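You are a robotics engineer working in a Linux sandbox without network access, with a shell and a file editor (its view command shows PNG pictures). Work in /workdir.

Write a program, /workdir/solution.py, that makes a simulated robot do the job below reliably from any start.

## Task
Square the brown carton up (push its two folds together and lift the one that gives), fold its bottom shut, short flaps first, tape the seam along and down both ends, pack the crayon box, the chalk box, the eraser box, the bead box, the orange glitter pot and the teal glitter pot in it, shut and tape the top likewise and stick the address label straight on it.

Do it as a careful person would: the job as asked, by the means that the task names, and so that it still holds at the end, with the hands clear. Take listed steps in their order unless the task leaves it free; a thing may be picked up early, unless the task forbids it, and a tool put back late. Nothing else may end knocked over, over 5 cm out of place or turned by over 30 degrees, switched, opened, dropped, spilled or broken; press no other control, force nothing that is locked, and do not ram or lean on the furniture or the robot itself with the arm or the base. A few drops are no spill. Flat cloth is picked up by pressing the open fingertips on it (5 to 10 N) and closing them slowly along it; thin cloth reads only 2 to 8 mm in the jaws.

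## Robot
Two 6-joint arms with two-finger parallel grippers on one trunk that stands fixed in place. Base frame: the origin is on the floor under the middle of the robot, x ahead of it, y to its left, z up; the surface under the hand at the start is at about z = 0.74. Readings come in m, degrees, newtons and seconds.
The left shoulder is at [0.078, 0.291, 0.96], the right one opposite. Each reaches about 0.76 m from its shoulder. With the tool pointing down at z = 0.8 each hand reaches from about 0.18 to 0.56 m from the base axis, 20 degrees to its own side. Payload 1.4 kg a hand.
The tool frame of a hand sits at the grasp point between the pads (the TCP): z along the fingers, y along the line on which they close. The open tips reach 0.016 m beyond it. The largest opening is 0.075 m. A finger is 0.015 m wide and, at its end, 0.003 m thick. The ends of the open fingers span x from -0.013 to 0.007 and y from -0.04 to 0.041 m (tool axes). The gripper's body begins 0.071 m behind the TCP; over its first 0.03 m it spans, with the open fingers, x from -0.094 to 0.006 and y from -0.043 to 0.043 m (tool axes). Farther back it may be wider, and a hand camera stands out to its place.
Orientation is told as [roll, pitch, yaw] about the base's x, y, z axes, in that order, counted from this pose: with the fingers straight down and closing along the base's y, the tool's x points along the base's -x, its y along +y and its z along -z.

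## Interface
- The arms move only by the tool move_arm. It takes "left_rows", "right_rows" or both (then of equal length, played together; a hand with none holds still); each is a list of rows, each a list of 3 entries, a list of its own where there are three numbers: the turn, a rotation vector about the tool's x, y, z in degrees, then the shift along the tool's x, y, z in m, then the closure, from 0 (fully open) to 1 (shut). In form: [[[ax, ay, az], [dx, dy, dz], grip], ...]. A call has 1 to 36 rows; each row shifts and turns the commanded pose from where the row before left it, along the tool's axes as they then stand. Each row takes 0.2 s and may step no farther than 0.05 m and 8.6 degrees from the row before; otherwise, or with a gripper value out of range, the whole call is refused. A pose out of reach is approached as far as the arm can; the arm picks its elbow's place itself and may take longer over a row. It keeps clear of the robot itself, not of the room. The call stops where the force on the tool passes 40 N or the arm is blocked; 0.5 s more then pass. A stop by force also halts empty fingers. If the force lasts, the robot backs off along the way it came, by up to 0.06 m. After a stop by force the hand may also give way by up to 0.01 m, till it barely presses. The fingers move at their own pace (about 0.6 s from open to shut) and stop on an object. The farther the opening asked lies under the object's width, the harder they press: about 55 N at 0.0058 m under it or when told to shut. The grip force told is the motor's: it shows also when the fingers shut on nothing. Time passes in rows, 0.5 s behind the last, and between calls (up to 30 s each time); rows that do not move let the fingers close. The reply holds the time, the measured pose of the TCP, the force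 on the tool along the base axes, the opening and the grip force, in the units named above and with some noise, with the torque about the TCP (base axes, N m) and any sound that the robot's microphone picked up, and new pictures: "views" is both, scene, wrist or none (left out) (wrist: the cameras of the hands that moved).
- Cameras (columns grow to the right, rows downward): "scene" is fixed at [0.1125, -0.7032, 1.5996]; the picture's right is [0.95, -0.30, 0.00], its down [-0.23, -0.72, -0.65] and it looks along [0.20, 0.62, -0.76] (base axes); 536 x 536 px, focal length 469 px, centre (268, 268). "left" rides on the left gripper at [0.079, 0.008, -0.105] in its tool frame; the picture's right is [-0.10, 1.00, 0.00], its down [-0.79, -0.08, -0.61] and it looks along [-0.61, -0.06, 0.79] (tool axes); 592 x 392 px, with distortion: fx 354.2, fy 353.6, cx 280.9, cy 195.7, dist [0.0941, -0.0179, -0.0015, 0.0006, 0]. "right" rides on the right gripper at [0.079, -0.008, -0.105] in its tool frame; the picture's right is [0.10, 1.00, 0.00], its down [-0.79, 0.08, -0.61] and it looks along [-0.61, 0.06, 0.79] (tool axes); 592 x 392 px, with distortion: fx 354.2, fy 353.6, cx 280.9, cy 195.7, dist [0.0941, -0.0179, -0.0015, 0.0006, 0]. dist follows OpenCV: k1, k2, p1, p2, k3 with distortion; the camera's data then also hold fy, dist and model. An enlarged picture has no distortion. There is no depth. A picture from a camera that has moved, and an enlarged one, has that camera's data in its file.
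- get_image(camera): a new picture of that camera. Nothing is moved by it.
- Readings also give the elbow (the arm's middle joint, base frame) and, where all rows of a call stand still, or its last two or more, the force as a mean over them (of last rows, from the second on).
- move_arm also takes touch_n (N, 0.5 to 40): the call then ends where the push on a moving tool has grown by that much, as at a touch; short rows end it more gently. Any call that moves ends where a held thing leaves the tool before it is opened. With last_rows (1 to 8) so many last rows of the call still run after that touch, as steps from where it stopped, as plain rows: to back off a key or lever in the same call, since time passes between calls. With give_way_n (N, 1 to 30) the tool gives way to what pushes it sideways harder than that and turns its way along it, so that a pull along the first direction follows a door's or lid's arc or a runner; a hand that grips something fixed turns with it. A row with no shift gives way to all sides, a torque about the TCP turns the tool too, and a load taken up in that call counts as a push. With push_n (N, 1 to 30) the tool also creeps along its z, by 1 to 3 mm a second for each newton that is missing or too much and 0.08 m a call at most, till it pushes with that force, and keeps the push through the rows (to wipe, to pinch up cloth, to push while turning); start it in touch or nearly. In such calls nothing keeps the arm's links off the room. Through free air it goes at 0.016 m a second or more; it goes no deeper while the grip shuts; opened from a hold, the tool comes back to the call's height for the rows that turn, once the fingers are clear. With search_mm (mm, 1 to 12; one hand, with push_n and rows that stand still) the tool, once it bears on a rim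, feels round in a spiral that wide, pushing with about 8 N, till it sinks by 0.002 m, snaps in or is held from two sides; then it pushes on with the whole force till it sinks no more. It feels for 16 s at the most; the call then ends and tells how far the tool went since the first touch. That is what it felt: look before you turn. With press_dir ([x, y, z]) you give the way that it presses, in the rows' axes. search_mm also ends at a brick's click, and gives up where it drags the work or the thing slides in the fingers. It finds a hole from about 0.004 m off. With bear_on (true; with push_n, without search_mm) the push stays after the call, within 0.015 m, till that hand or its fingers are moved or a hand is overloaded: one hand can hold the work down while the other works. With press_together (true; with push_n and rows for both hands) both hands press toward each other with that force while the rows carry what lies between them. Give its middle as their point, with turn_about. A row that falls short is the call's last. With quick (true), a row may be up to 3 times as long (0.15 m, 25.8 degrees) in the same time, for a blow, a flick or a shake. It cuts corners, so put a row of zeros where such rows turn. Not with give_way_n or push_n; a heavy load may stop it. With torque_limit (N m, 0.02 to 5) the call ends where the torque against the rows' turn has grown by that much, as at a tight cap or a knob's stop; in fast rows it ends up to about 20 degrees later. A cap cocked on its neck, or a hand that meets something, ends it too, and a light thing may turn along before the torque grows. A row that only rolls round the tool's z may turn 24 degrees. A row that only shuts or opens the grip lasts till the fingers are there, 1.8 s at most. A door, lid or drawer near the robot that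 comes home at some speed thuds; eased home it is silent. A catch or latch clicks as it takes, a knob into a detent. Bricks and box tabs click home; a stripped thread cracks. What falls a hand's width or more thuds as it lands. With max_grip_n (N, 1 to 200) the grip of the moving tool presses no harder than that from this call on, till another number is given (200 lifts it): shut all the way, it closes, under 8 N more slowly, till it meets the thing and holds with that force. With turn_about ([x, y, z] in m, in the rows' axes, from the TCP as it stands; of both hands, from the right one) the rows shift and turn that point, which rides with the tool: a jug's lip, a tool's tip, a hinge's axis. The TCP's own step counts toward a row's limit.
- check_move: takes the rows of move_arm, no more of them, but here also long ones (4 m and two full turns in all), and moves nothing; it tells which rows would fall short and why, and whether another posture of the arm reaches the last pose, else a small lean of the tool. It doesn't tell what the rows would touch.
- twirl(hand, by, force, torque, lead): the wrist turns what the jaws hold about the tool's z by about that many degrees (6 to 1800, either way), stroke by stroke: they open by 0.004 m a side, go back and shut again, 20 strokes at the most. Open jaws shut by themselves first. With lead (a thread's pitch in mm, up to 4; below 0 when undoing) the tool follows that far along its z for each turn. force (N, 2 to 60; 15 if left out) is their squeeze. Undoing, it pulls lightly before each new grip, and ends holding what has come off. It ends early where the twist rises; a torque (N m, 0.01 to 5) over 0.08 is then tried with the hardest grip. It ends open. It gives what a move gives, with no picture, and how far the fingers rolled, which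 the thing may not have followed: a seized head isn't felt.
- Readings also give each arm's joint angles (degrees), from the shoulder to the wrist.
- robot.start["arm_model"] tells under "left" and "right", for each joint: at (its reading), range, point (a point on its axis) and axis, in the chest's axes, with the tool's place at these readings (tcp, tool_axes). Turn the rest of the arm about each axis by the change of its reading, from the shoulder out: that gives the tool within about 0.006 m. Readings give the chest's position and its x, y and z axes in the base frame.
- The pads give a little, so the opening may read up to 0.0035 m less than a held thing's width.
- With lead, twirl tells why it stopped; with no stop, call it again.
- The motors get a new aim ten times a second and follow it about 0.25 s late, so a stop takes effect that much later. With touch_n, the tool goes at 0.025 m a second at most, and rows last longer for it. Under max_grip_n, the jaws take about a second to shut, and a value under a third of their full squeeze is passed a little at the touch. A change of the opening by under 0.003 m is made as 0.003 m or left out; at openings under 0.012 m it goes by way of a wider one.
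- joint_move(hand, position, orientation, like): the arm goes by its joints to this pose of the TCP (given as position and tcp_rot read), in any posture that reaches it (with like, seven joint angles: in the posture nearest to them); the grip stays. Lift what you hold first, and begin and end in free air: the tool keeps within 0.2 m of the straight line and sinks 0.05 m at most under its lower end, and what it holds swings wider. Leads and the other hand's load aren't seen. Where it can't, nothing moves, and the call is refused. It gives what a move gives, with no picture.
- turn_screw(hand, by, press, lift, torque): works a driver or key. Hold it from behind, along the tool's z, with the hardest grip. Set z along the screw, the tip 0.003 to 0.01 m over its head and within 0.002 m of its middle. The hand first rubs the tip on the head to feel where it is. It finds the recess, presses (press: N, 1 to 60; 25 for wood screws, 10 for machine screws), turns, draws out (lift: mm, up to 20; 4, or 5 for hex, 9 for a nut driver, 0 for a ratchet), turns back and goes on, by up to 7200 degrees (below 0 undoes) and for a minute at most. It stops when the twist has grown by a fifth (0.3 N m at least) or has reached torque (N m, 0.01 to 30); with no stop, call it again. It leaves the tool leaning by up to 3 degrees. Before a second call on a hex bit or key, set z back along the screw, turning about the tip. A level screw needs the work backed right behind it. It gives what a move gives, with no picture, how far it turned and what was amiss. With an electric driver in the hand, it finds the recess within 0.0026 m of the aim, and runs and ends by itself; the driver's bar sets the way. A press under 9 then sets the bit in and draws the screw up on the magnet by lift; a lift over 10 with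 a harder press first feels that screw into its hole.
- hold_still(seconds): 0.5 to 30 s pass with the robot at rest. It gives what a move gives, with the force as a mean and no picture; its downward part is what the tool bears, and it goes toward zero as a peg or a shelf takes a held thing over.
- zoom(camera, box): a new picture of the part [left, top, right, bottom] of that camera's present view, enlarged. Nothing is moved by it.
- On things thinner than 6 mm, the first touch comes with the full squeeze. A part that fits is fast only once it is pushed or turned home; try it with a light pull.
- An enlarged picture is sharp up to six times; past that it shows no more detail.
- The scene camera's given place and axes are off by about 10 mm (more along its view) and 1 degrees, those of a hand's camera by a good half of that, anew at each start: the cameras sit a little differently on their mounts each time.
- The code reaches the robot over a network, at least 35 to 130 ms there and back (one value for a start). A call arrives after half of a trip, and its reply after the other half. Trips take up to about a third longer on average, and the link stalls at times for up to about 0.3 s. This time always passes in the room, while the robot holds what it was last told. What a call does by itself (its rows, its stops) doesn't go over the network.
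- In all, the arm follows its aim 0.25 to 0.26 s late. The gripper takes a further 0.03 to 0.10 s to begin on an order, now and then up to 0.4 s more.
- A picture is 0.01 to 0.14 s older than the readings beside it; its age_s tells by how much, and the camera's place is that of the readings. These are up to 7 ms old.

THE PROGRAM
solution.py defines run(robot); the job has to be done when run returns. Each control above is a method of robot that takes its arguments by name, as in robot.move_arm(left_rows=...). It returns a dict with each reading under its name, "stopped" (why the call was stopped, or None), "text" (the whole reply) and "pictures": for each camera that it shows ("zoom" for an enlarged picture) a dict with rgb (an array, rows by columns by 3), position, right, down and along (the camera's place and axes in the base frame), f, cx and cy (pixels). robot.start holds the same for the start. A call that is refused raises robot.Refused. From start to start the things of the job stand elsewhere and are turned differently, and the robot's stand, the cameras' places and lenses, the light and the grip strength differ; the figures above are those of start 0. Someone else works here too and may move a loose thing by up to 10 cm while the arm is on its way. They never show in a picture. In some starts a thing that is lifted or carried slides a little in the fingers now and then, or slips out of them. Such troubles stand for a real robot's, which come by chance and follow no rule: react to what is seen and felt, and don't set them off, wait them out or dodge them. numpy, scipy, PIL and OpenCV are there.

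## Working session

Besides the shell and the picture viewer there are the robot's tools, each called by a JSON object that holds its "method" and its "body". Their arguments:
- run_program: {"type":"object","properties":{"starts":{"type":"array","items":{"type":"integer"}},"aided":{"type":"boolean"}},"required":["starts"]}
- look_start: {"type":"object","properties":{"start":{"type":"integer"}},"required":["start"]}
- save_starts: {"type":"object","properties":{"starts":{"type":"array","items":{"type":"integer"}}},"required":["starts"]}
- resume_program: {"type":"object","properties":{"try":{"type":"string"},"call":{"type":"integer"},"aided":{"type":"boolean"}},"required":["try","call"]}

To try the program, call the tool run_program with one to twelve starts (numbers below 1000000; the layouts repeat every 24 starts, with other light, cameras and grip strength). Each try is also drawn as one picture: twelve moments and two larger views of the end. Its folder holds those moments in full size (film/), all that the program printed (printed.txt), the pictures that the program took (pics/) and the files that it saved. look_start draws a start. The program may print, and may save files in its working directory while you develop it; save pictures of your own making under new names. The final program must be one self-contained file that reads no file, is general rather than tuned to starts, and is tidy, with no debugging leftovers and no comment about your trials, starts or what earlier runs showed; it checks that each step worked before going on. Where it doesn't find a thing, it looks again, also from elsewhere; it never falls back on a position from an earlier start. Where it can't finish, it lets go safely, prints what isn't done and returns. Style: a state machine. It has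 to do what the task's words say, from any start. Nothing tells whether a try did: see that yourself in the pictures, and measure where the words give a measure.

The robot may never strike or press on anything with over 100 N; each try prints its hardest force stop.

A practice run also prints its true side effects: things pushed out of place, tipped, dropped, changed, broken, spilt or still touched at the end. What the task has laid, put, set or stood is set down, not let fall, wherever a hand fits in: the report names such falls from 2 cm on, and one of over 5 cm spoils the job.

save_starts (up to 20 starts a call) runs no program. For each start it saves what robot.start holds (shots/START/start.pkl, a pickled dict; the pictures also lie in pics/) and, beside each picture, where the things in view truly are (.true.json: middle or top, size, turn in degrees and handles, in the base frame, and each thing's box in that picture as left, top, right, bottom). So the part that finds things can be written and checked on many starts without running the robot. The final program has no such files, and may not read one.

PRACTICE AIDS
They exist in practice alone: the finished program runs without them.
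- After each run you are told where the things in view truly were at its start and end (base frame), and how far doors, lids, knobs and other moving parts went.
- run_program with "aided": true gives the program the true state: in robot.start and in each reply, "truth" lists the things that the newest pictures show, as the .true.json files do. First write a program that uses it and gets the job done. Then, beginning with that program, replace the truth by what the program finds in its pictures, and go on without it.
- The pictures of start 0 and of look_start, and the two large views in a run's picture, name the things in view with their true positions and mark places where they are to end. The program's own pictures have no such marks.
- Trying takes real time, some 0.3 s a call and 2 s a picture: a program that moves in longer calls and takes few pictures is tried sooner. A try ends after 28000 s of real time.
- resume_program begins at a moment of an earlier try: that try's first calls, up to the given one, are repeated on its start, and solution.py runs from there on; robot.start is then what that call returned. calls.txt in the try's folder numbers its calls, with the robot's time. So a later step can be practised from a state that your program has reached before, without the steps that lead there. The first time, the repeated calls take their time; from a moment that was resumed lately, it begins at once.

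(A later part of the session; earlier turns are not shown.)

```bash
cd /workdir && dev/l.sh 4 0.6
```

```text
/workdir/runs/033_start14
== find_carton #0 t0 wall 0
== calibrate #5 t6 wall 5
calibrated {'left': 11, 'right': 11} [0.2 0.3 0.8 0.8 0.5 0.3 0.2 2.1 0.3 0.6 1.1 1.3 0.2 0.4 1.6 0.4 1.2 0.9 0.2 0.5 0.6 0.4 0.2 1.  0.2] [0.445 0.038 0.74 ] -96.61572134629513
== square #74 t108 wall 79
#82 t128 gap 0.349 l (464,214,746) e(-1,-8,3) r(-1,0,0) f(-2,-16,-2) w0 | r (426,-128,806) e(2,4,6) r(2,-1,0) f(1,17,-2) w0
#83 t131 105 l (457,165,743) e(-1,9,-1) r(2,0,0) f(1,-3,2) w0 | r (434,-19,894) e(-3,3,4) r(1,0,1) f(1,3,-5) w0
Traceback (most recent call last):
  File "solution.py", line 996, in run
    experiment(job, job.body, state)
    ~~~~~~~~~~^^^^^^^^^^^^^^^^^^^^^^
  File "solution.py", line 1043, in experiment
    T=square(job,body); job.T=T; checkpoint('held')
  File "solution.py", line 1018, in square
    body.move([(finger(a-.03,.02,-45),0*U),finger(a-.10,.07,-45),finger(a-.16,.17,-30)],-3.5*Z)
    ~~~~~~~~~^^^^^^^^^^^^^^^^^^^^^^^^^^^^^^^^^^^^^^^^^^^^^^^^^^^^^^^^^^^^^^^^^^^^^^^^^^^^^^^^^^
  File "solution.py", line 563, in move
    raise Trouble(f"the {hand} arm cannot reach")
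<run_path>.Trouble: the left arm cannot reach

end #83 t131 wall 98ls: cannot access 's*.jpg': No such file or directory
Traceback (most recent call last):
  File "/workdir/dev/mont.py", line 7, in <module>
    w=int(max(i.width for i in ims)*sc);h=int(max(i.height for i in ims)*sc)
          ~~~^^^^^^^^^^^^^^^^^^^^^^
ValueError: max() iterable argument is empty
```

View /workdir/tmp/m.png

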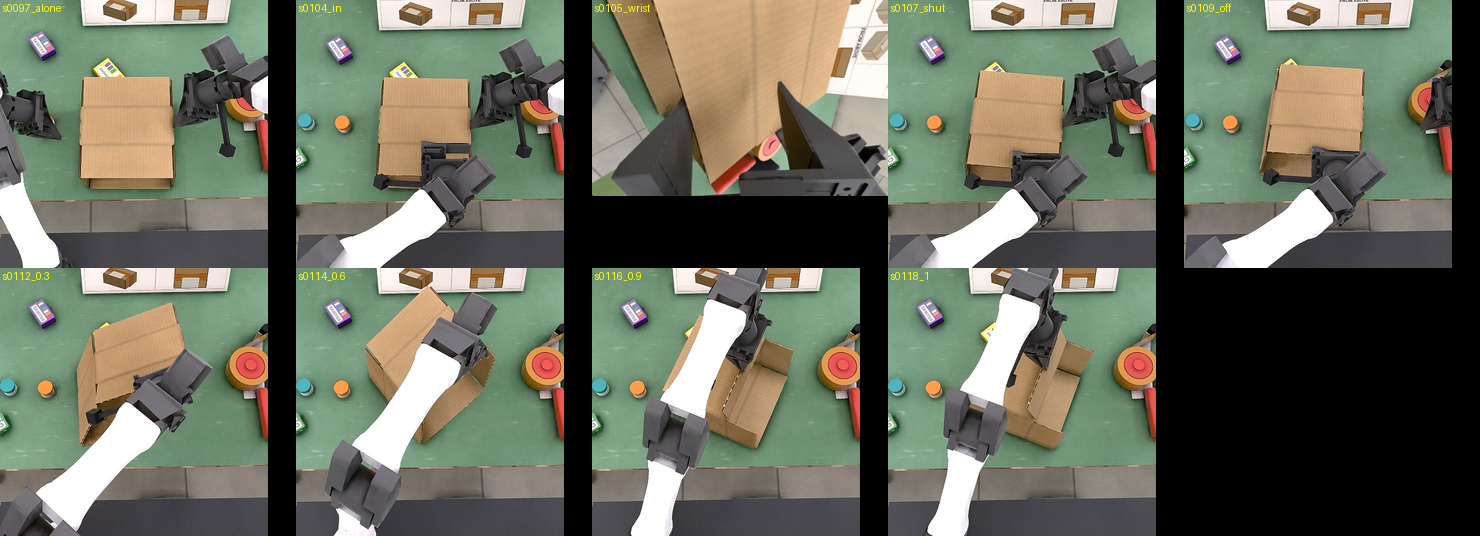

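```bash
cd /workdir && sed -i 's/finger(a-.10,.07,-45),finger(a-.16,.17,-30)\]/finger(a-.07,.07,-30),finger(a-.10,.15,-15)]/' dev/sq2.py && sed -i 's/    drive(job,state); checkpoint(.square.)/    if not RESUME: drive(job,state); checkpoint("square")/' dev/e26b.py && cat dev/sq2.py dev/e26b.py > dev/e26.py; dev/b.sh dev/e26.py runs/033_start14/ck_0074_square.pkl; sed -i 's#^python3 /workdir/dev/mont.py#rm -f /workdir/tmp/m.png; [ -n "$f" ] \&\& python3 /workdir/dev/mont.py#' dev/l.sh
```

```text
resume: runs/033_start14/ck_0074_square.pkl
```

{"method": "resume_program", "body": {"try": "033_start14", "call": 74, "aided": true}}

```text
start 14: the program ran to its end; ended at 162 s after 37 calls; force stops 0; side effects: none; picture: runs/034_start14/film.png
truly, at the start (base frame, m): brown carton middle [0.458, 0.111, 0.742], turned -97.0 degrees; crayon box middle [0.397, 0.357, 0.75], turned -139.0 degrees; brown carton inside top [0.419, 0.116, 0.818], turned -97.0 degrees; chalk box middle [0.515, 0.395, 0.752], turned -133.0 degrees; eraser box middle [0.652, 0.281, 0.754], turned -88.0 degrees; bead box middle [0.668, 0.488, 0.755], turned 157.0 degrees; orange glitter pot middle [0.612, 0.379, 0.761], turned -89.0 degrees; teal glitter pot middle [0.458, 0.507, 0.761], turned 27.0 degrees; address label middle [0.58, -0.406, 0.815], turned -89.0 degrees; brown carton back bottom flap middle [0.357, -0.027, 0.751], turned to 0.0 degrees (shut 90.0, open 0.0); brown carton back wall middle [0.44, -0.037, 0.751], turned to 178.0 degrees (shut 90.0, open 0.0); brown carton front bottom flap middle [0.375, 0.122, 0.742], turned to 0.0 degrees (shut 90.0, open 0.0); brown carton left bottom flap middle [0.383, 0.151, 0.748], turned to 0.0 degrees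 (shut 90.0, open 0.0); brown carton left wall middle [0.462, 0.141, 0.748], turned to 2.0 degrees (shut 90.0, open 0.0); brown carton back top flap middle [0.523, -0.048, 0.751], turned to 0.0 degrees (shut 90.0, open 0.0); brown carton front top flap middle [0.542, 0.101, 0.742], turned to 0.0 degrees (shut 90.0, open 0.0)
truly, at the end (base frame, m): brown carton middle [0.462, 0.013, 0.742], turned -85.0 degrees; crayon box middle [0.397, 0.357, 0.75], turned -139.0 degrees; chalk box middle [0.515, 0.395, 0.752], turned -133.0 degrees; eraser box middle [0.652, 0.281, 0.754], turned -88.0 degrees; bead box middle [0.668, 0.488, 0.755], turned 157.0 degrees; orange glitter pot middle [0.612, 0.379, 0.761], turned -89.0 degrees; teal glitter pot middle [0.458, 0.507, 0.761], turned 27.0 degrees; address label middle [0.58, -0.406, 0.815], turned -89.0 degrees; brown carton back wall middle [0.465, -0.024, 0.891], turned to 104.4 degrees (shut 90.0, open 0.0); brown carton back top flap middle [0.548, -0.017, 0.891], turned to 0.0 degrees (shut 90.0, open 0.0); brown carton back bottom flap middle [0.381, -0.031, 0.89], turned to 1.4 degrees (shut 90.0, open 0.0); brown carton left wall middle [0.454, 0.101, 0.817], turned to 75.6 degrees (shut 90.0, open 0.0); brown carton left top flap middle [0.534, 0.108, 0.817], turned to -0.0 degrees (shut 90.0, open 0.0); brown carton right wall middle [0.472, -0.112, 0.816], turned to 75.6 degrees (shut 90.0, open 0.0); brown carton left bottom flap middle [0.375, 0.094, 0.817], turned to 0.1 degrees (shut 90.0, open 0.0); brown carton right top flap middle [0.552, -0.105, 0.816], turned to -0.0 degrees (shut 90.0, open 0.0)
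truly, parts that move: brown carton back bottom flap turns from 90 (shut) to 0 (open) degrees: 0 at the start, 0 to 9.6 on the way, 1.4 at the end; brown carton back wall turns from 90 (shut) to 0 (open) degrees: 178 at the start, 45.7 to 178 on the way, 104.4 at the end; brown carton front bottom flap turns from 90 (shut) to 0 (open) degrees: 0 at the start, 0 to 1.3 on the way, 1.3 at the end; brown carton left bottom flap turns from 90 (shut) to 0 (open) degrees: 0 at the start, 0 to 0.1 on the way, 0.1 at the end; brown carton left wall turns from 90 (shut) to 0 (open) degrees: 2 at the start, 2 to 134.3 on the way, 75.6 at the end; brown carton back top flap turns from 90 (shut) to 0 (open) degrees: 0 at the start, 0 to 0 on the way, 0 at the end; brown carton front top flap turns from 90 (shut) to 0 (open) degrees: 0 at the start, 0 to 0 on the way, 0 at the end; brown carton left top flap turns from 90 (shut) to 0 (open) degrees: 0 at the start, 0 to 0 on the way, -0 at the end
```

```bash
cd /workdir && dev/l.sh 4 0.7
```

```text
/workdir/runs/034_start14
#82 t125 gap 0.349 l (468,214,746) e(3,-7,3) r(-1,-1,0) f(-2,-16,-2) w0 | r (425,-127,807) e(0,6,7) r(2,0,0) f(1,16,-2) w0
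#83 t129 105 l (459,166,743) e(1,9,-1) r(2,0,0) f(0,-3,1) w0 | r (435,-18,893) e(-3,4,4) r(1,0,0) f(1,3,-5) w0
#85 t133 135 r (443,51,858) e(-2,7,6) r(2,-1,1) f(0,0,-6) w0
   #86 135  Kb:0 Lb:0 Rb:-0 Rt:-0 Kw:46 Lw:134 Rw:134 in (409,55,818) -97.0 F (448,50,742) tilt 0
#87 t135 90 r (434,-57,892) e(1,4,-3) r(0,1,0) f(-1,-3,-1) w0
   #88 90  Kb:0 Rb:-0 Kt:0 Rt:-0 Kw:76 Lw:104 Rw:104 in (400,16,818) -97.0 F (440,11,742) tilt 0
== held #88 t135 wall 27
T [0.446 0.047 0.819] -96.61572134629513 {'name': 'brown carton', 'centre': [0.44, 0.011, 0.742], 'size': [0.21, 0.091, 0.004], 'yaw': -97.0, 'tilt': 0, 'foot_top_z': [0.74, 0.743], 'call': 88}
      Kw(444,47,891) Lw(456,135,816) Rw(428,-77,817)
25 30 1 -15 10.48657900811773
   #93 before  Kb:10 Lb:0 Rb:0 Kt:0 Rt:-0 Kw:78 Rw:102 in (371,20,819) -89.0 F (414,20,744) tilt 3
   #95 in  Kb:9 Lb:0 Rb:0 Rt:-0 Kw:76 Lw:104 Rw:104 in (421,10,818) -85.0 F (460,13,742) tilt 0
#96 t147 shut l (369,39,912) e(3,-6,2) r(-1,-1,-1) f(4,-3,-3) w0 | r (427,-65,885) e(-6,-3,-10) r(-1,1,0) f(-1,-2,1) w0
   #97 shut  Kb:1 Lb:0 Rb:0 Rt:-0 Kw:76 Lw:104 Rw:104 in (422,10,818) -85.0 F (462,13,742) tilt 0
   #99 off  Kb:1 Lb:0 Rb:0 Kt:0 Kw:104 Lw:76 Rw:76 in (422,10,818) -85.0 F (462,13,742) tilt 0
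== pinched #100 t152 wall 44
#101 t155 0.35 l (406,22,1019) e(4,-6,7) r(-2,-2,0) f(-1,1,-2) w0
   #102 0.35  Kb:1 Lb:0 Rb:0 Kt:0 Lt:-0 Kw:104 Lw:76 in (422,10,818) -85.0 F (462,13,742) tilt 0
      Kw(465,-24,891) Lw(454,101,817)
#103 t157 0.7 l (470,-7,992) e(7,-5,2) r(-1,-2,0) f(-2,2,2) w0
   #104 0.7  Kb:1 Lb:0 Kt:0 Lt:-0 Kw:104 Lw:76 Rw:76 in (422,10,818) -85.0 F (462,13,742) tilt 0
      Kw(465,-24,891) Lw(454,101,817) Rw(472,-112,816)
#105 t158 0.9 l (481,-14,964) e(-6,4,0) r(0,1,0) f(3,-3,-5) w0
   #106 0.9  Kb:1 Kt:0 Lt:-0 Rt:-0 Kw:104 Lw:76 Rw:76 in (422,10,818) -85.0 F (462,13,742) tilt 0
      Kw(465,-24,891) Lw(454,101,817) Rw(472,-112,816)
#107 t159 1 l (482,-15,930) e(-4,3,-12) r(1,2,0) f(0,-1,1) w0
   #108 1  Kb:1 Kt:0 Lt:-0 Rt:-0 Kw:104 Lw:76 Rw:76 in (422,10,818) -85.0 F (462,13,742) tilt 0
      Kw(465,-24,891) Lw(454,101,817) Rw(472,-112,816)
== stood #108 t159 wall 50
   #111 free  Kb:1 Lb:0 Kt:0 Lt:-0 Kw:104 Lw:76 Rw:76 in (422,10,818) -85.0 F (462,13,742) tilt 0
      Kw(465,-24,891) Lw(454,101,817) Rw(472,-112,816)
== free #111 t162 wall 51
end #111 t162 wall 51
```

View /workdir/tmp/m.png

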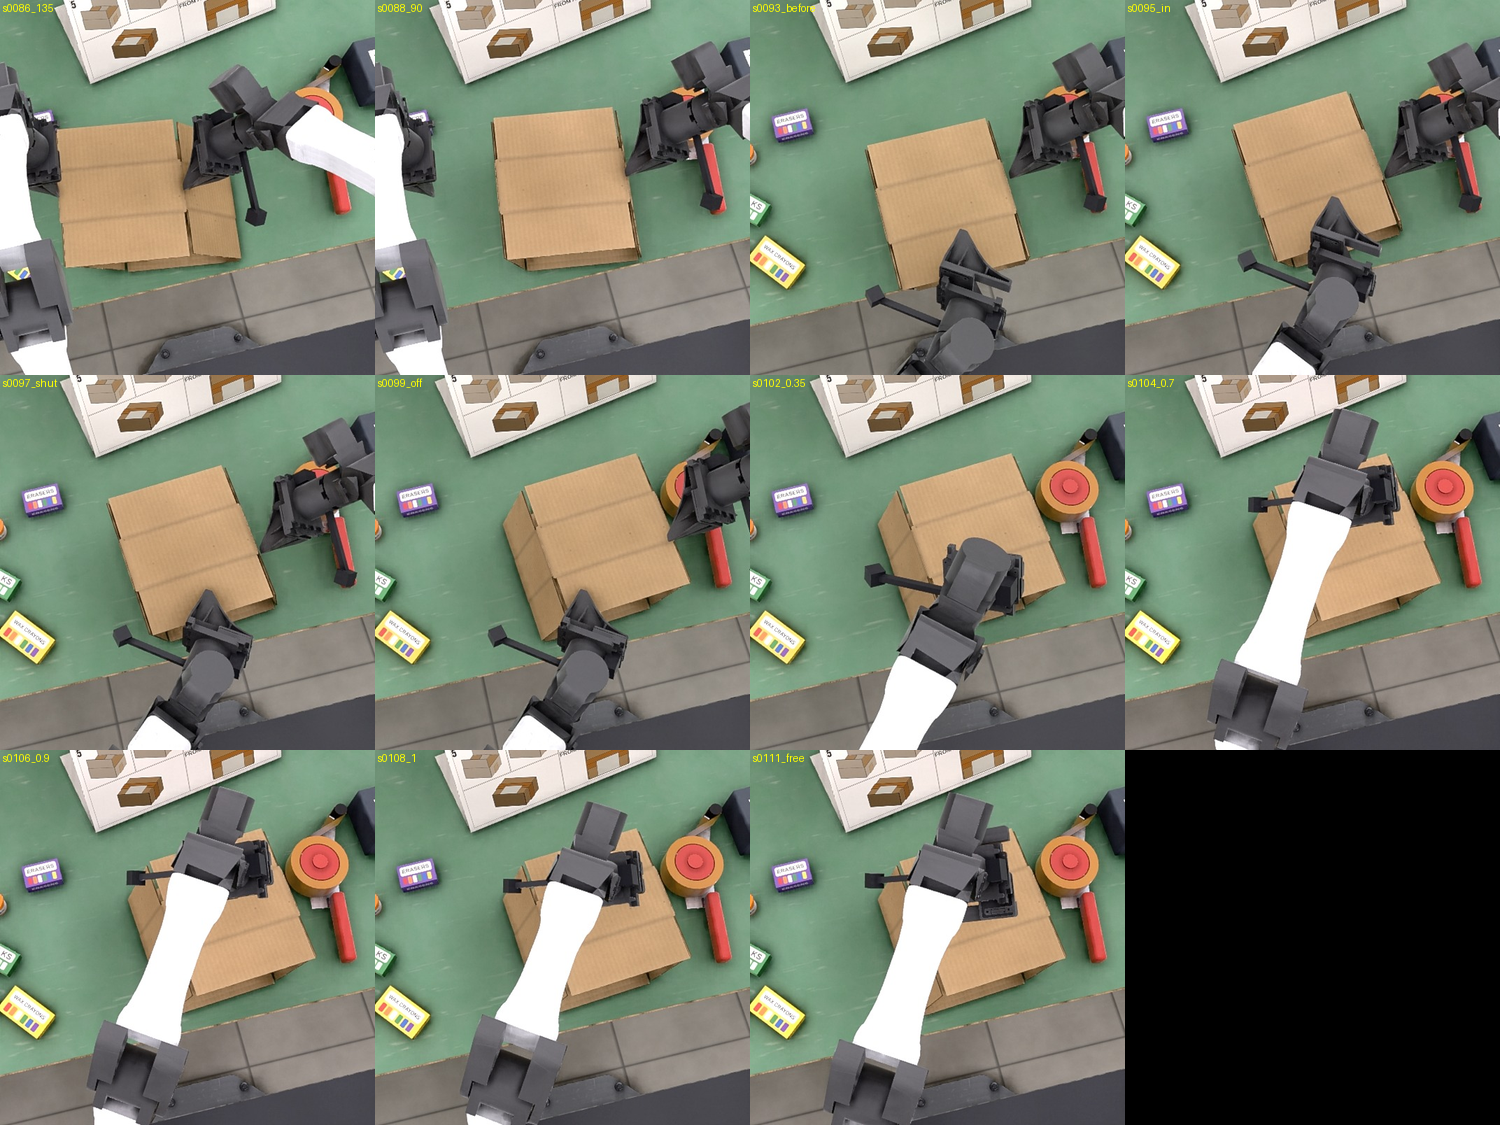

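```bash
cd /workdir
cat >> dev/devlib.py <<'EOF'
def tube_truth(guess, theta=None):
    """Fit the tube's centre frame (x A->C, y to top flaps, z front->back) to the truth of the newest picture."""
    L, S = .2135, .1535
    T = {n[13:]: t for n, t in SPY.truth.items() if n.startswith('brown carton') and t['call'] == SPY.calls and 'centre' in t}
    ths = [t['now'] if n.split()[0] != 'back' else 180 - t['now'] for n, t in T.items() if n.endswith('wall')]
    th = ths[0] if ths else theta
    d = vec(cos(th), 0, sin(th)); n_ = vec(sin(th), 0, -cos(th))
    walls = {'front': (-S / 2 * d, Z, .0465), 'back': (S / 2 * d, -Z, .0465), 'left': (-L / 2 * X, n_, .0425), 'right': (L / 2 * X, -n_, .0425)}
    a, b, flaps = [], [], {}
    for n, t in T.items():
        w = n.split() or ['front', 'wall']; c, inw, h = walls[w[0]]
        if w[1] != 'wall':
            s = 1 if w[1] == 'top' else -1; f = t['now']; flaps[w[0][0].upper().replace('B', 'K') + w[1][0]] = f
            c = c + s * Y * (h + .0375 * cos(f)) + inw * .0375 * sin(f)
        a.append(c); b.append(t['centre'])
    a, b = np.array(a), np.array(b)
    at = lambda x: Pose(guess.p + x[:3], from_rotvec(x[3:]) @ guess.R)
    fit = least_squares(lambda x: np.r_[(at(x) @ a - b).ravel(), 1e-6 * x[3:]], np.zeros(6))
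    P = at(fit.x); log('    tube', ints(1000 * P.p), 'yaw %.0f axis %s th %.0f n%d res %.1f' % (P.yaw, ints(100 * P.R[:, 1]), th, len(a), 1000 * np.abs(fit.fun).max()))
    return P, th, flaps
EOF
python3 - <<'EOF'
s=open('/workdir/dev/sq2.py').read()
s=s.replace("""    body.move(right=[C(th) for th in (120,105,90)],speed=.08); arms('90',['right']); snap('90',F.p+.08*Z,.33)
""","""    E=C(134); body.move(right=[(E.shifted(.01*U+.03*Z),0*U),E.shifted(.06*U+.075*Z),E.shifted(.16*U+.09*Z)],speed=.1)
""")
s=s.replace("def plan_pinch(body,hand,T,E,u=0):\n    K=T@Pose(vec(0,-.0465,.0768),np.eye(3)); EK=E@Pose(vec(0,.0768,.1678),rot(X,-90))","def plan_pinch(body,hand,T,th,E,u=0):\n    K=T@Pose(vec(.0768*cos(th),-.0465,.0768*sin(th)),np.eye(3)); EK=E@Pose(vec(.0768*cos(th),.0768*sin(th),.1678),rot(X,-90))")
s=s.replace("shifted(-.05*K.R[:,1])","shifted(-.06*K.R[:,1])")
open('/workdir/dev/sq2.py','w').write(s)
EOF
cat > dev/e26b.py <<'EOF'
def experiment(job, body, state):
    if not RESUME: drive(job,state); checkpoint("square")
    T=square(job,body); c=T.p
    body.obstacles['tube']=block(T,(-.13,-.125,-.08),(.17,.125,.08)); body.park('right'); job.T=T; checkpoint('lying')
    snap('lying',c,.33); T,th,_=tube_truth(T)
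    body.obstacles['tube']=block(T,(-.13,-.125,-.08),(.15,.125,.08))
    E=level(.40,0,TABLE,T.yaw)
    K,EK,(b,sk,sd,ln),e=plan_pinch(body,'left',T,th,E); log(b,sk,sd,ln,e)
    P=pinch(K,b,sk,sd); V=K.R[:,1]
    body.travel('left',P.shifted(-.06*V+.06*Z),0); body.move(left=P.shifted(-.06*V-.008*Z)); body.settle('left'); snap('before',c,.33)
    body.move(left=[P.shifted(-.005*Z)],speed=.06); snap('in',c,.33)
    body.move(left=[P,1,1,1,1]); arms('shut'); snap('shut',c,.33); tube_truth(T)
    body.obstacles.pop('tube'); checkpoint('pinched')
    for ks in ([.15,.25,.35],[.42,.5,.6,.7],[.8,.9],[1]):
        body.move(left=[pinch(Q,bb,sk,sd) for Q,bb in lift_path(K,EK,b,ln,ks)],speed=.1,spin=30); arms(ks[-1],['left']); snap(ks[-1],c,.33); T,th,_=tube_truth(T,th)
    job.E=E; checkpoint('stood')
    body.move(left=[0,0,0]); body.move(left=body.left.aimed@Pose(vec(0,0,-.05),np.eye(3))); snap('free',c,.33); job.T,th,_=tube_truth(T,th); checkpoint('free')
EOF
cat dev/sq2.py dev/e26b.py > dev/e26.py; dev/b.sh dev/e26.py runs/033_start14/ck_0074_square.pkl
```

```text
resume: runs/033_start14/ck_0074_square.pkl
```

{"method": "resume_program", "body": {"try": "033_start14", "call": 74, "aided": true}}

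```text
start 14: the program ran to its end; ended at 163 s after 36 calls; force stops 0; side effects: none; picture: runs/035_start14/film.png
truly, at the start (base frame, m): brown carton middle [0.458, 0.111, 0.742], turned -97.0 degrees; crayon box middle [0.397, 0.357, 0.75], turned -139.0 degrees; brown carton inside top [0.419, 0.116, 0.818], turned -97.0 degrees; chalk box middle [0.515, 0.395, 0.752], turned -133.0 degrees; eraser box middle [0.652, 0.281, 0.754], turned -88.0 degrees; bead box middle [0.668, 0.488, 0.755], turned 157.0 degrees; orange glitter pot middle [0.612, 0.379, 0.761], turned -89.0 degrees; teal glitter pot middle [0.458, 0.507, 0.761], turned 27.0 degrees; address label middle [0.58, -0.406, 0.815], turned -89.0 degrees; brown carton back bottom flap middle [0.357, -0.027, 0.751], turned to 0.0 degrees (shut 90.0, open 0.0); brown carton back wall middle [0.44, -0.037, 0.751], turned to 178.0 degrees (shut 90.0, open 0.0); brown carton front bottom flap middle [0.375, 0.122, 0.742], turned to 0.0 degrees (shut 90.0, open 0.0); brown carton left bottom flap middle [0.383, 0.151, 0.748], turned to 0.0 degrees (shut 90.0, open 0.0); brown carton left wall middle [0.462, 0.141, 0.748], turned to 2.0 degrees (shut 90.0, open 0.0); brown carton back top flap middle [0.523, -0.048, 0.751], turned to 0.0 degrees (shut 90.0, open 0.0); brown carton front top flap middle [0.542, 0.101, 0.742], turned to 0.0 degrees (shut 90.0, open 0.0)
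truly, at the end (base frame, m): brown carton middle [0.334, 0.041, 0.861], turned -99.0 degrees; crayon box middle [0.397, 0.357, 0.75], turned -139.0 degrees; brown carton inside top [0.41, 0.029, 0.901], turned -99.0 degrees; chalk box middle [0.515, 0.395, 0.752], turned -133.0 degrees; eraser box middle [0.652, 0.281, 0.754], turned -88.0 degrees; bead box middle [0.668, 0.488, 0.755], turned 157.0 degrees; orange glitter pot middle [0.612, 0.379, 0.761], turned -89.0 degrees; teal glitter pot middle [0.458, 0.507, 0.761], turned 27.0 degrees; address label middle [0.58, -0.406, 0.815], turned -89.0 degrees; brown carton back bottom flap middle [0.47, -0.038, 0.945], turned to -6.3 degrees (shut 90.0, open 0.0); brown carton back wall middle [0.466, -0.038, 0.861], turned to 112.8 degrees (shut 90.0, open 0.0); brown carton right bottom flap middle [0.383, -0.104, 0.941], turned to 0.0 degrees (shut 90.0, open 0.0); brown carton front bottom flap middle [0.334, 0.041, 0.945], turned to 0.0 degrees (shut 90.0, open 0.0); brown carton left wall middle [0.417, 0.107, 0.861], turned to 67.2 degrees (shut 90.0, open 0.0); brown carton right wall middle [0.383, -0.104, 0.861], turned to 67.2 degrees (shut 90.0, open 0.0); brown carton back top flap middle [0.466, -0.038, 0.778], turned to 0.0 degrees (shut 90.0, open 0.0)
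truly, parts that move: brown carton back bottom flap turns from 90 (shut) to 0 (open) degrees: 0 at the start, -23.3 to 0 on the way, -6.3 at the end; brown carton back wall turns from 90 (shut) to 0 (open) degrees: 178 at the start, 47.8 to 178 on the way, 112.8 at the end; brown carton front bottom flap turns from 90 (shut) to 0 (open) degrees: 0 at the start, 0 to 0 on the way, 0 at the end; brown carton left bottom flap turns from 90 (shut) to 0 (open) degrees: 0 at the start, 0 to 0 on the way, -0 at the end; brown carton left wall turns from 90 (shut) to 0 (open) degrees: 2 at the start, 2 to 132.2 on the way, 67.2 at the end; brown carton back top flap turns from 90 (shut) to 0 (open) degrees: 0 at the start, 0 to 0 on the way, 0 at the end; brown carton front top flap turns from 90 (shut) to 0 (open) degrees: 0 at the start, 0 to 0 on the way, 0 at the end; brown carton left top flap turns from 90 (shut) to 0 (open) degrees: 0 at the start, 0 to 0 on the way, -0 at the end
```

```bash
cd /workdir && dev/l.sh 5 0.55
```

```text
/workdir/runs/035_start14
#82 t125 gap 0.349 l (465,217,745) e(-1,-4,2) r(0,0,0) f(-2,-16,-2) w0 | r (427,-124,809) e(2,9,9) r(2,-1,0) f(1,16,-1) w0
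#83 t129 105 l (458,164,743) e(0,8,-1) r(2,0,0) f(0,-3,2) w0 | r (435,-18,893) e(-3,4,4) r(1,0,1) f(1,2,-5) w0
#85 t133 135 r (444,52,859) e(-1,8,7) r(2,-1,1) f(1,0,-5) w0
   #86 135  Kb:0 Lb:-0 Rb:-0 Rt:-0 Kw:48 Lw:132 Rw:132 in (411,62,818) -98.0 F (451,56,742) tilt 0
== lying #88 t139 wall 27
   #89 lying  Kb:0 Fb:0 Lb:-0 Kt:0 Lt:-0 Kw:109 Lw:71 in (409,57,818) -98.0 F (448,51,742) tilt 0
    tube (445,27,815) yaw -98 axis (99,-14,0) th 71 n8 res 0.9
35 45 1 0 14.719579683398592
   #95 before  Kb:0 Fb:0 Lb:-0 Rb:-0 Kw:109 Lw:71 Rw:71 in (409,57,818) -98.0 F (448,51,742) tilt 0
   #97 in  Kb:0 Fb:0 Lb:-0 Rb:-0 Kt:0 Kw:109 Rw:71 in (411,56,818) -97.0 F (450,51,742) tilt 0
#98 t152 shut l (366,-5,921) e(4,-5,11) r(0,-3,-1) f(-2,2,-1) w2 | r (243,-563,930) e(1,-1,-4) r(0,0,0) f(-1,0,2) w0
   #99 shut  Kb:-23 Fb:0 Lb:-0 Rb:0 Kt:0 Kw:118 Rw:62 in (421,70,836) -99.0 F (449,65,755) tilt 9
    tube (453,29,822) yaw -99 axis (98,-16,-15) th 62 n8 res 1.3
== pinched #99 t152 wall 38
#100 t155 0.35 l (390,-11,1014) e(1,1,-1) r(0,-1,0) f(-3,3,1) w2
   #101 0.35  Kb:-10 Fb:0 Lb:-0 Rb:-0 Kw:109 Lw:71 Rw:71 in (387,52,919) -98.0 F (365,56,835) tilt 43
    tube (410,24,889) yaw -98 axis (73,-10,-68) th 71 n8 res 1.1
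#102 t157 0.7 l (453,-37,991) e(7,0,-3) r(0,-2,1) f(-3,3,3) w2
   #103 0.7  Kb:-10 Fb:0 Lb:-0 Rb:-0 Kw:109 Lw:71 Rw:71 in (394,35,922) -98.0 F (327,45,868) tilt 79
    tube (394,10,882) yaw -98 axis (19,-2,-98) th 71 n8 res 1.1
#104 t159 0.9 l (460,-46,971) e(-6,3,2) r(0,1,0) f(0,1,2) w2
   #105 0.9  Kb:-6 Fb:0 Lb:-0 Rb:-0 Kw:112 Lw:68 Rw:68 in (408,28,908) -98.0 F (336,39,861) tilt 84
    tube (403,1,868) yaw -98 axis (10,-1,-99) th 68 n8 res 1.1
#106 t160 1 l (463,-48,957) e(-4,0,11) r(-1,0,0) f(1,0,1) w2
   #107 1  Kb:-0 Fb:0 Lb:-0 Rb:0 Kw:113 Lw:67 Rw:67 in (411,29,901) -98.0 F (335,40,861) tilt 90
    tube (401,1,861) yaw -98 axis (0,0,-100) th 67 n8 res 1.2
== stood #107 t160 wall 48
   #110 free  Kb:-6 Fb:0 Lb:-0 Rb:0 Kw:113 Lw:67 Rw:67 in (410,29,901) -99.0 F (334,41,861) tilt 90
    tube (400,2,861) yaw -99 axis (0,0,-100) th 67 n8 res 1.2
== free #110 t162 wall 50
end #110 t162 wall 50
```

View /workdir/tmp/m.png

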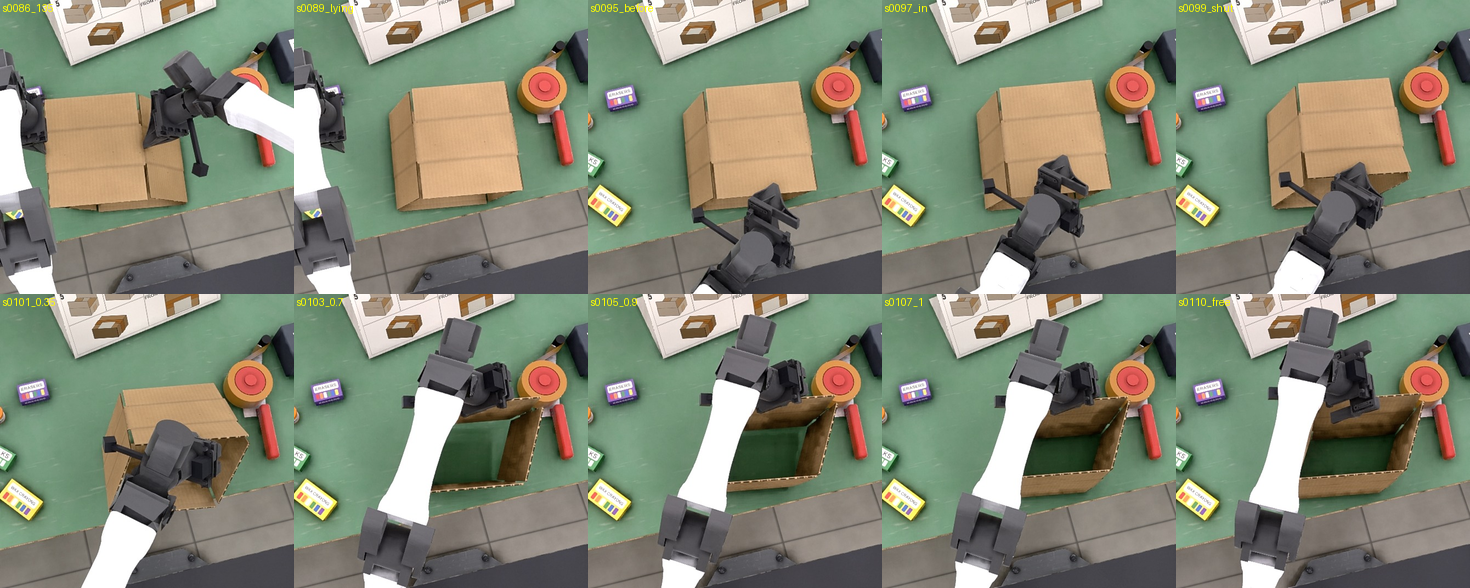

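```bash
cd /workdir
cat > dev/fl.py <<'EOF'
LONG, SHORT = .2135, .1535
def stand_frame(T): return level(T.p[0],T.p[1],TABLE,T.yaw)
def hinge(S,th,name,zs=.1638,zl=.1678):
    """x inward, z up, y along the hinge"""
    d=vec(cos(th),sin(th),0)
    p,yaw={'L':(-LONG/2*X+zs*Z,th-90),'R':(LONG/2*X+zs*Z,th+90),'F':(-SHORT/2*d+zl*Z,90),'K':(SHORT/2*d+zl*Z,-90)}[name]
    return S@level(*p,yaw)
def on_flap(H,a,r,off=.003,y=0): return H@vec(r*sin(a)-off*cos(a),y,r*cos(a)+off*sin(a))
def flap_block(H,a,half): return block(H@Pose(np.zeros(3),rot(Y,a)),(-.002,-half,0),(.002,half,.075))
def pointing(az,tilt,roll): return rot(Z,az)@rot(Y,-tilt)@DOWN@rot(Z,roll)
EOF
cat > dev/e27b.py <<'EOF'
def experiment(job, body, state):
    T=job.T; S=stand_frame(T); th=67; c=S.p+.14*Z
    body.obstacles['tube']=block(S,(-.14,-.08,0),(.14,.08,.245))
    ang=[0,15,30,45,60,75,90,105,120,135,150]
    ths=np.interp(ang,[0,20,70],[th,th,90])
    ways={}
    for h,n in (('left','L'),('right','R')):
        pts=[on_flap(hinge(S,t,n),a,.055) for a,t in zip(ang,ths)]
        inward=hinge(S,90,n).yaw
        opts=[(inward+da,tl,ro) for da in range(-60,61,15) for tl in (20,30,40) for ro in range(-180,180,30)]
        obs=[flap_block(hinge(S,80,k),0,.105) for k in 'FK']
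        Rs=lambda o:[pointing(o[0],np.interp(a,[45,100,150],[o[1],10,0]),o[2]) for a in ang]
        e=body.ease(h,[[tip_at(p,R) for p,R in zip(pts,Rs(o))] for o in opts],obs,0)
        e=np.minimum(e,12)-np.array([abs(wrap(o[0]-inward))*.05 for o in opts]); k=e.argmax(); log(h,opts[k],e[k])
        ways[h]=[tip_at(p,R) for p,R in zip(pts,Rs(opts[k]))]
    out={h:-.03*hinge(S,th,n).R[:,0] for h,n in (('left','L'),('right','R'))}
    for h in HANDS: body.travel(h,ways[h][0].shifted(out[h]),1)
    body.settle('left','right'); job.ways=ways; checkpoint('atflaps')
    for ks in ([0,1,2],[3,4],[5,6],[7,8],[9,10]):
        body.move([ways['left'][k] for k in ks],[ways['right'][k] for k in ks],speed=.06); arms(ang[ks[-1]]); snap(ang[ks[-1]],c,.25); tube_truth(T,th)
        if ks[-1]==6: checkpoint('s90')
    body.move([ways['left'][k] for k in (9,8,7,6,5,4)]+[ways['left'][4].shifted(.05*Z+out['left'])],[ways['right'][k] for k in (9,8,7,6,5,4)]+[ways['right'][4].shifted(.05*Z+out['right'])],speed=.08)
    snap('off',c,.25); tube_truth(T,th); checkpoint('off'); body.wait(10); snap('10s',c,.25)
EOF
cat dev/fl.py dev/e27b.py > dev/e27.py; dev/b.sh dev/e27.py runs/035_start14/ck_0110_free.pkl
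```

```text
resume: runs/035_start14/ck_0110_free.pkl
```

{"method": "resume_program", "body": {"try": "035_start14", "call": 110, "aided": true}}

```text
start 14: the program ran to its end; ended at 191 s after 19 calls; force stops 0; side effects: mailing back bottom is still touched; picture: runs/036_start14/film.png
truly, at the start (base frame, m): brown carton middle [0.458, 0.111, 0.742], turned -97.0 degrees; crayon box middle [0.397, 0.357, 0.75], turned -139.0 degrees; brown carton inside top [0.419, 0.116, 0.818], turned -97.0 degrees; chalk box middle [0.515, 0.395, 0.752], turned -133.0 degrees; eraser box middle [0.652, 0.281, 0.754], turned -88.0 degrees; bead box middle [0.668, 0.488, 0.755], turned 157.0 degrees; orange glitter pot middle [0.612, 0.379, 0.761], turned -89.0 degrees; teal glitter pot middle [0.458, 0.507, 0.761], turned 27.0 degrees; address label middle [0.58, -0.406, 0.815], turned -89.0 degrees; brown carton back bottom flap middle [0.357, -0.027, 0.751], turned to 0.0 degrees (shut 90.0, open 0.0); brown carton back wall middle [0.44, -0.037, 0.751], turned to 178.0 degrees (shut 90.0, open 0.0); brown carton front bottom flap middle [0.375, 0.122, 0.742], turned to 0.0 degrees (shut 90.0, open 0.0); brown carton left bottom flap middle [0.383, 0.151, 0.748], turned to 0.0 degrees (shut 90.0, open 0.0); brown carton left wall middle [0.462, 0.141, 0.748], turned to 2.0 degrees (shut 90.0, open 0.0); brown carton back top flap middle [0.523, -0.048, 0.751], turned to 0.0 degrees (shut 90.0, open 0.0); brown carton front top flap middle [0.542, 0.101, 0.742], turned to 0.0 degrees (shut 90.0, open 0.0)
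truly, at the end (base frame, m): brown carton middle [0.332, 0.143, 0.862], turned -98.0 degrees; crayon box middle [0.397, 0.357, 0.75], turned -139.0 degrees; chalk box middle [0.515, 0.395, 0.752], turned -133.0 degrees; eraser box middle [0.652, 0.281, 0.754], turned -88.0 degrees; bead box middle [0.668, 0.488, 0.755], turned 157.0 degrees; orange glitter pot middle [0.612, 0.379, 0.761], turned -89.0 degrees; teal glitter pot middle [0.458, 0.507, 0.761], turned 27.0 degrees; address label middle [0.58, -0.406, 0.815], turned -89.0 degrees; brown carton back bottom flap middle [0.458, 0.067, 0.944], turned to 10.2 degrees (shut 90.0, open 0.0); brown carton right bottom flap middle [0.382, -0.002, 0.941], turned to -1.5 degrees (shut 90.0, open 0.0); brown carton right wall middle [0.383, -0.001, 0.861], turned to 66.9 degrees (shut 90.0, open 0.0); brown carton left bottom flap middle [0.413, 0.21, 0.941], turned to -0.0 degrees (shut 90.0, open 0.0); brown carton front bottom flap middle [0.332, 0.143, 0.945], turned to 0.0 degrees (shut 90.0, open 0.0); brown carton back wall middle [0.464, 0.066, 0.861], turned to 113.1 degrees (shut 90.0, open 0.0); brown carton right top flap middle [0.383, -0.001, 0.781], turned to -0.3 degrees (shut 90.0, open 0.0); brown carton left wall middle [0.413, 0.21, 0.861], turned to 66.9 degrees (shut 90.0, open 0.0)
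truly, parts that move: brown carton back bottom flap turns from 90 (shut) to 0 (open) degrees: 0 at the start, -23.3 to 13.2 on the way, 10.2 at the end; brown carton back wall turns from 90 (shut) to 0 (open) degrees: 178 at the start, 47.8 to 178 on the way, 113.1 at the end; brown carton front bottom flap turns from 90 (shut) to 0 (open) degrees: 0 at the start, 0 to 0 on the way, 0 at the end; brown carton left bottom flap turns from 90 (shut) to 0 (open) degrees: 0 at the start, 0 to 0 on the way, -0 at the end; brown carton left wall turns from 90 (shut) to 0 (open) degrees: 2 at the start, 2 to 132.2 on the way, 66.9 at the end; brown carton back top flap turns from 90 (shut) to 0 (open) degrees: 0 at the start, 0 to 0 on the way, 0 at the end; brown carton front top flap turns from 90 (shut) to 0 (open) degrees: 0 at the start, 0 to 4 on the way, 2 at the end; brown carton left top flap turns from 90 (shut) to 0 (open) degrees: 0 at the start, 0 to 0 on the way, 0 at the end
```

```bash
cd /workdir && dev/l.sh 4 0.65
```

```text
/workdir/runs/036_start14
left (-98.75841832318675, 20, 0) 12.0
right (81.24158167681325, 20, 0) 12.0
== atflaps #115 t173 wall 13
#116 t175 30 l (437,114,978) e(32,29,26) r(6,-13,0) f(0,-1,-14) w2 | r (392,-85,952) e(-3,-3,-1) r(0,0,0) f(0,1,-1) w0
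   #117 30  Kb:13 Fb:0 Lb:-0 Rb:-3 Kw:113 Lw:67 Rw:67 in (400,150,901) -101.0 F (324,165,861) tilt 90
    tube (388,122,861) yaw -101 axis (0,0,-100) th 67 n8 res 1.0
#118 t176 60 l (453,98,977) e(47,36,44) r(8,-15,3) f(0,-3,-11) w2 | r (391,-62,934) e(-3,-3,0) r(0,0,0) f(0,0,-1) w0
   #119 60  Kb:13 Fb:0 Lb:-0 Rb:-3 Kw:113 Lw:67 Rw:67 in (412,133,902) -98.0 F (335,144,863) tilt 91
    tube (401,105,862) yaw -98 axis (-2,0,-100) th 67 n8 res 1.2
  #120 t177 move_arm !! stopped in row 1 (left hand): the arm was blocked (arm near the other arm); the commanded pose is now the measured one stops so far: 1 ; stopped in row 1 (left hand): the arm w
#120 t177 90 l (453,100,977) e(0,0,0) r(0,0,0) f(0,0,0) w2 | r (392,-63,934) e(0,0,0) r(0,0,0) f(0,0,0) w0
   #121 90  Kb:12 Fb:0 Lb:-0 Rb:-2 Kw:113 Lw:67 Rw:67 in (411,133,901) -98.0 F (335,143,863) tilt 91
    tube (401,105,862) yaw -98 axis (-1,0,-100) th 67 n8 res 1.1
== s90 #121 t177 wall 20
  #122 t179 move_arm !!  left hand out of reach, approached as far as the arm can: row 2 (row 2: the arm would meet the other arm; short by 0.008 m and 1.0 degrees) ; stops so far: 1
#122 t179 120 l (452,98,976) e(0,0,0) r(0,0,0) f(0,0,0) w2 | r (391,-62,923) e(0,0,0) r(0,0,0) f(0,0,0) w0
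   #123 120  Kb:12 Fb:0 Lb:-0 Rb:-2 Rt:-0 Kw:113 Rw:67 in (411,133,901) -98.0 F (334,143,863) tilt 91
    tube (400,105,862) yaw -98 axis (-1,0,-100) th 67 n8 res 1.1
  #124 t180 move_arm !!  left hand out of reach, approached as far as the arm can: row 1 (row 1: the arm would meet the other arm; short by 0.025 m and 3.0 degrees) ; right hand out of reach, approach
#124 t180 150 l (452,98,976) e(0,0,0) r(0,0,0) f(0,0,0) w2 | r (392,-61,923) e(0,0,0) r(0,0,0) f(0,0,0) w0
   #125 150  Kb:12 Fb:0 Lb:-0 Rb:-2 Rt:-0 Kw:113 Rw:67 in (411,133,901) -98.0 F (334,143,863) tilt 91
    tube (400,105,862) yaw -98 axis (-1,0,-100) th 67 n8 res 1.1
  #126 t180 move_arm !! stopped in row 1 (left hand): the arm was blocked (arm near the other arm); the commanded pose is now the measured one left hand out of reach, approached as far as the arm can:
   #127 off  Kb:12 Fb:0 Lb:-0 Rb:-2 Rt:-0 Kw:113 Rw:67 in (410,133,901) -98.0 F (334,143,863) tilt 91
    tube (400,105,862) yaw -98 axis (-2,0,-100) th 67 n8 res 1.2
== off #127 t180 wall 26
  #128 t191 hold_still !!  stops so far: 2
   #129 10s  Kb:10 Fb:0 Lb:-0 Rb:-2 Rt:-0 Kw:113 Rw:67 in (408,133,901) -98.0 F (332,143,862) tilt 90
end #129 t191 wall 39
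```

View /workdir/tmp/m.png

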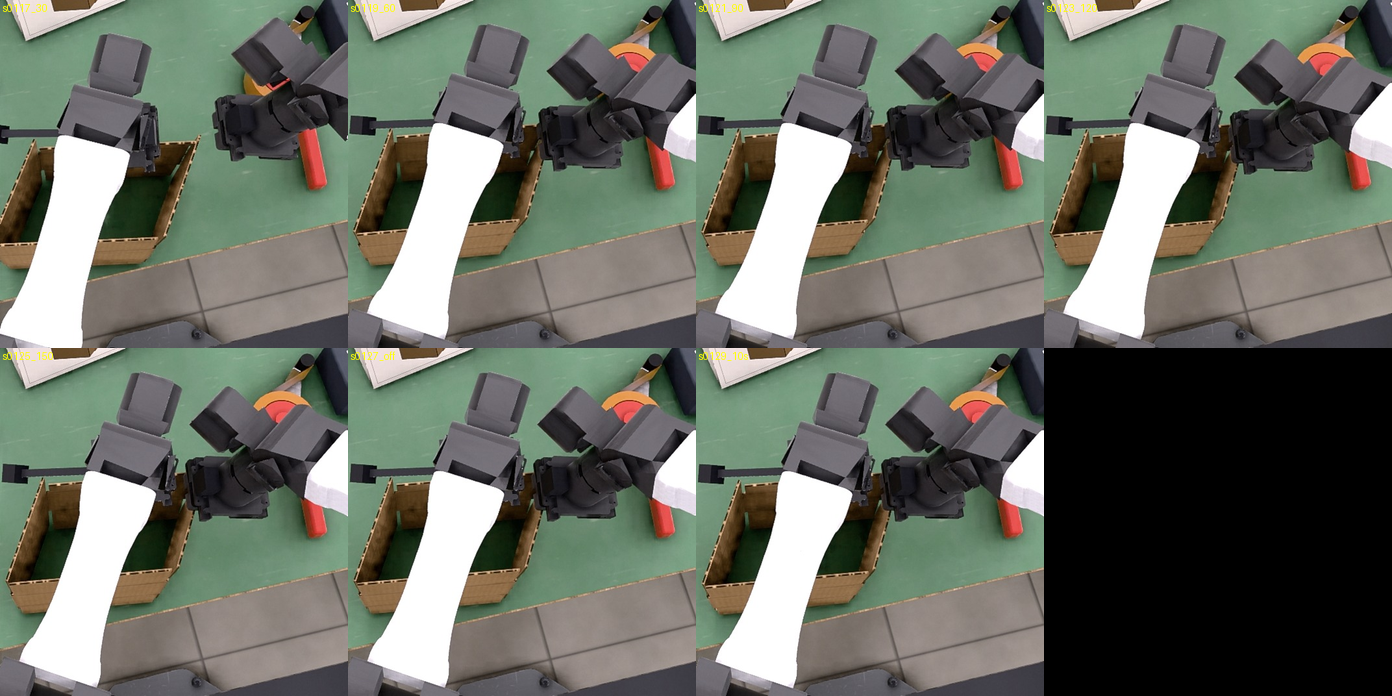

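```bash
cd /workdir && sed -i 's/^    body.obstacles\[.tube.\]=block(S,(-.14,-.08,0),(.14,.08,.245))/&; body.move(left=body.left.aimed.shifted(.04*Z+.02*Y))/' dev/e27b.py && cat dev/fl.py dev/e27b.py > dev/e27.py; dev/b.sh dev/e27.py runs/035_start14/ck_0110_free.pkl
```

```text
resume: runs/035_start14/ck_0110_free.pkl
```

{"method": "resume_program", "body": {"try": "035_start14", "call": 110, "aided": true}}

```text
start 14: the program ran to its end; ended at 193 s after 20 calls; force stops 0; side effects: mailing left bottom is still touched; mailing right bottom is still touched; picture: runs/037_start14/film.png
truly, at the start (base frame, m): brown carton middle [0.458, 0.111, 0.742], turned -97.0 degrees; crayon box middle [0.397, 0.357, 0.75], turned -139.0 degrees; brown carton inside top [0.419, 0.116, 0.818], turned -97.0 degrees; chalk box middle [0.515, 0.395, 0.752], turned -133.0 degrees; eraser box middle [0.652, 0.281, 0.754], turned -88.0 degrees; bead box middle [0.668, 0.488, 0.755], turned 157.0 degrees; orange glitter pot middle [0.612, 0.379, 0.761], turned -89.0 degrees; teal glitter pot middle [0.458, 0.507, 0.761], turned 27.0 degrees; address label middle [0.58, -0.406, 0.815], turned -89.0 degrees; brown carton back bottom flap middle [0.357, -0.027, 0.751], turned to 0.0 degrees (shut 90.0, open 0.0); brown carton back wall middle [0.44, -0.037, 0.751], turned to 178.0 degrees (shut 90.0, open 0.0); brown carton front bottom flap middle [0.375, 0.122, 0.742], turned to 0.0 degrees (shut 90.0, open 0.0); brown carton left bottom flap middle [0.383, 0.151, 0.748], turned to 0.0 degrees (shut 90.0, open 0.0); brown carton left wall middle [0.462, 0.141, 0.748], turned to 2.0 degrees (shut 90.0, open 0.0); brown carton back top flap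 middle [0.523, -0.048, 0.751], turned to 0.0 degrees (shut 90.0, open 0.0); brown carton front top flap middle [0.542, 0.101, 0.742], turned to 0.0 degrees (shut 90.0, open 0.0)
truly, at the end (base frame, m): brown carton middle [0.359, 0.019, 0.861], turned -82.0 degrees; crayon box middle [0.397, 0.357, 0.75], turned -139.0 degrees; chalk box middle [0.515, 0.395, 0.752], turned -133.0 degrees; eraser box middle [0.652, 0.281, 0.754], turned -88.0 degrees; bead box middle [0.668, 0.488, 0.755], turned 157.0 degrees; orange glitter pot middle [0.612, 0.379, 0.761], turned -89.0 degrees; teal glitter pot middle [0.458, 0.507, 0.761], turned 27.0 degrees; address label middle [0.58, -0.406, 0.815], turned -89.0 degrees; brown carton left bottom flap middle [0.412, 0.085, 0.939], turned to 20.0 degrees (shut 90.0, open 0.0); brown carton right bottom flap middle [0.45, -0.099, 0.937], turned to 27.1 degrees (shut 90.0, open 0.0); brown carton front bottom flap middle [0.354, 0.018, 0.945], turned to -8.2 degrees (shut 90.0, open 0.0); brown carton left wall middle [0.417, 0.097, 0.861], turned to 60.6 degrees (shut 90.0, open 0.0); brown carton right wall middle [0.444, -0.115, 0.861], turned to 60.6 degrees (shut 90.0, open 0.0); brown carton back bottom flap middle [0.51, -0.035, 0.944], turned to -12.4 degrees (shut 90.0, open 0.0); brown carton back wall middle [0.502, -0.036, 0.861], turned to 119.4 degrees (shut 90.0, open 0.0); brown carton right top flap middle [0.443, -0.115, 0.781], turned to -0.2 degrees (shut 90.0, open 0.0)
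truly, parts that move: brown carton back bottom flap turns from 90 (shut) to 0 (open) degrees: 0 at the start, -12.4 to 0 on the way, -12.4 at the end; brown carton back wall turns from 90 (shut) to 0 (open) degrees: 178 at the start, 112.5 to 178 on the way, 119.4 at the end; brown carton front bottom flap turns from 90 (shut) to 0 (open) degrees: 0 at the start, -9.4 to 0 on the way, -8.2 at the end; brown carton left bottom flap turns from 90 (shut) to 0 (open) degrees: 0 at the start, 0 to 22.1 on the way, 20 at the end; brown carton left wall turns from 90 (shut) to 0 (open) degrees: 2 at the start, 2 to 67.5 on the way, 60.6 at the end; brown carton back top flap turns from 90 (shut) to 0 (open) degrees: 0 at the start, 0 to 0 on the way, 0 at the end; brown carton front top flap turns from 90 (shut) to 0 (open) degrees: 0 at the start, 0 to 2 on the way, 2 at the end; brown carton right bottom flap turns from 90 (shut) to 0 (open) degrees: 0 at the start, 0 to 27.1 on the way, 27.1 at the end
```

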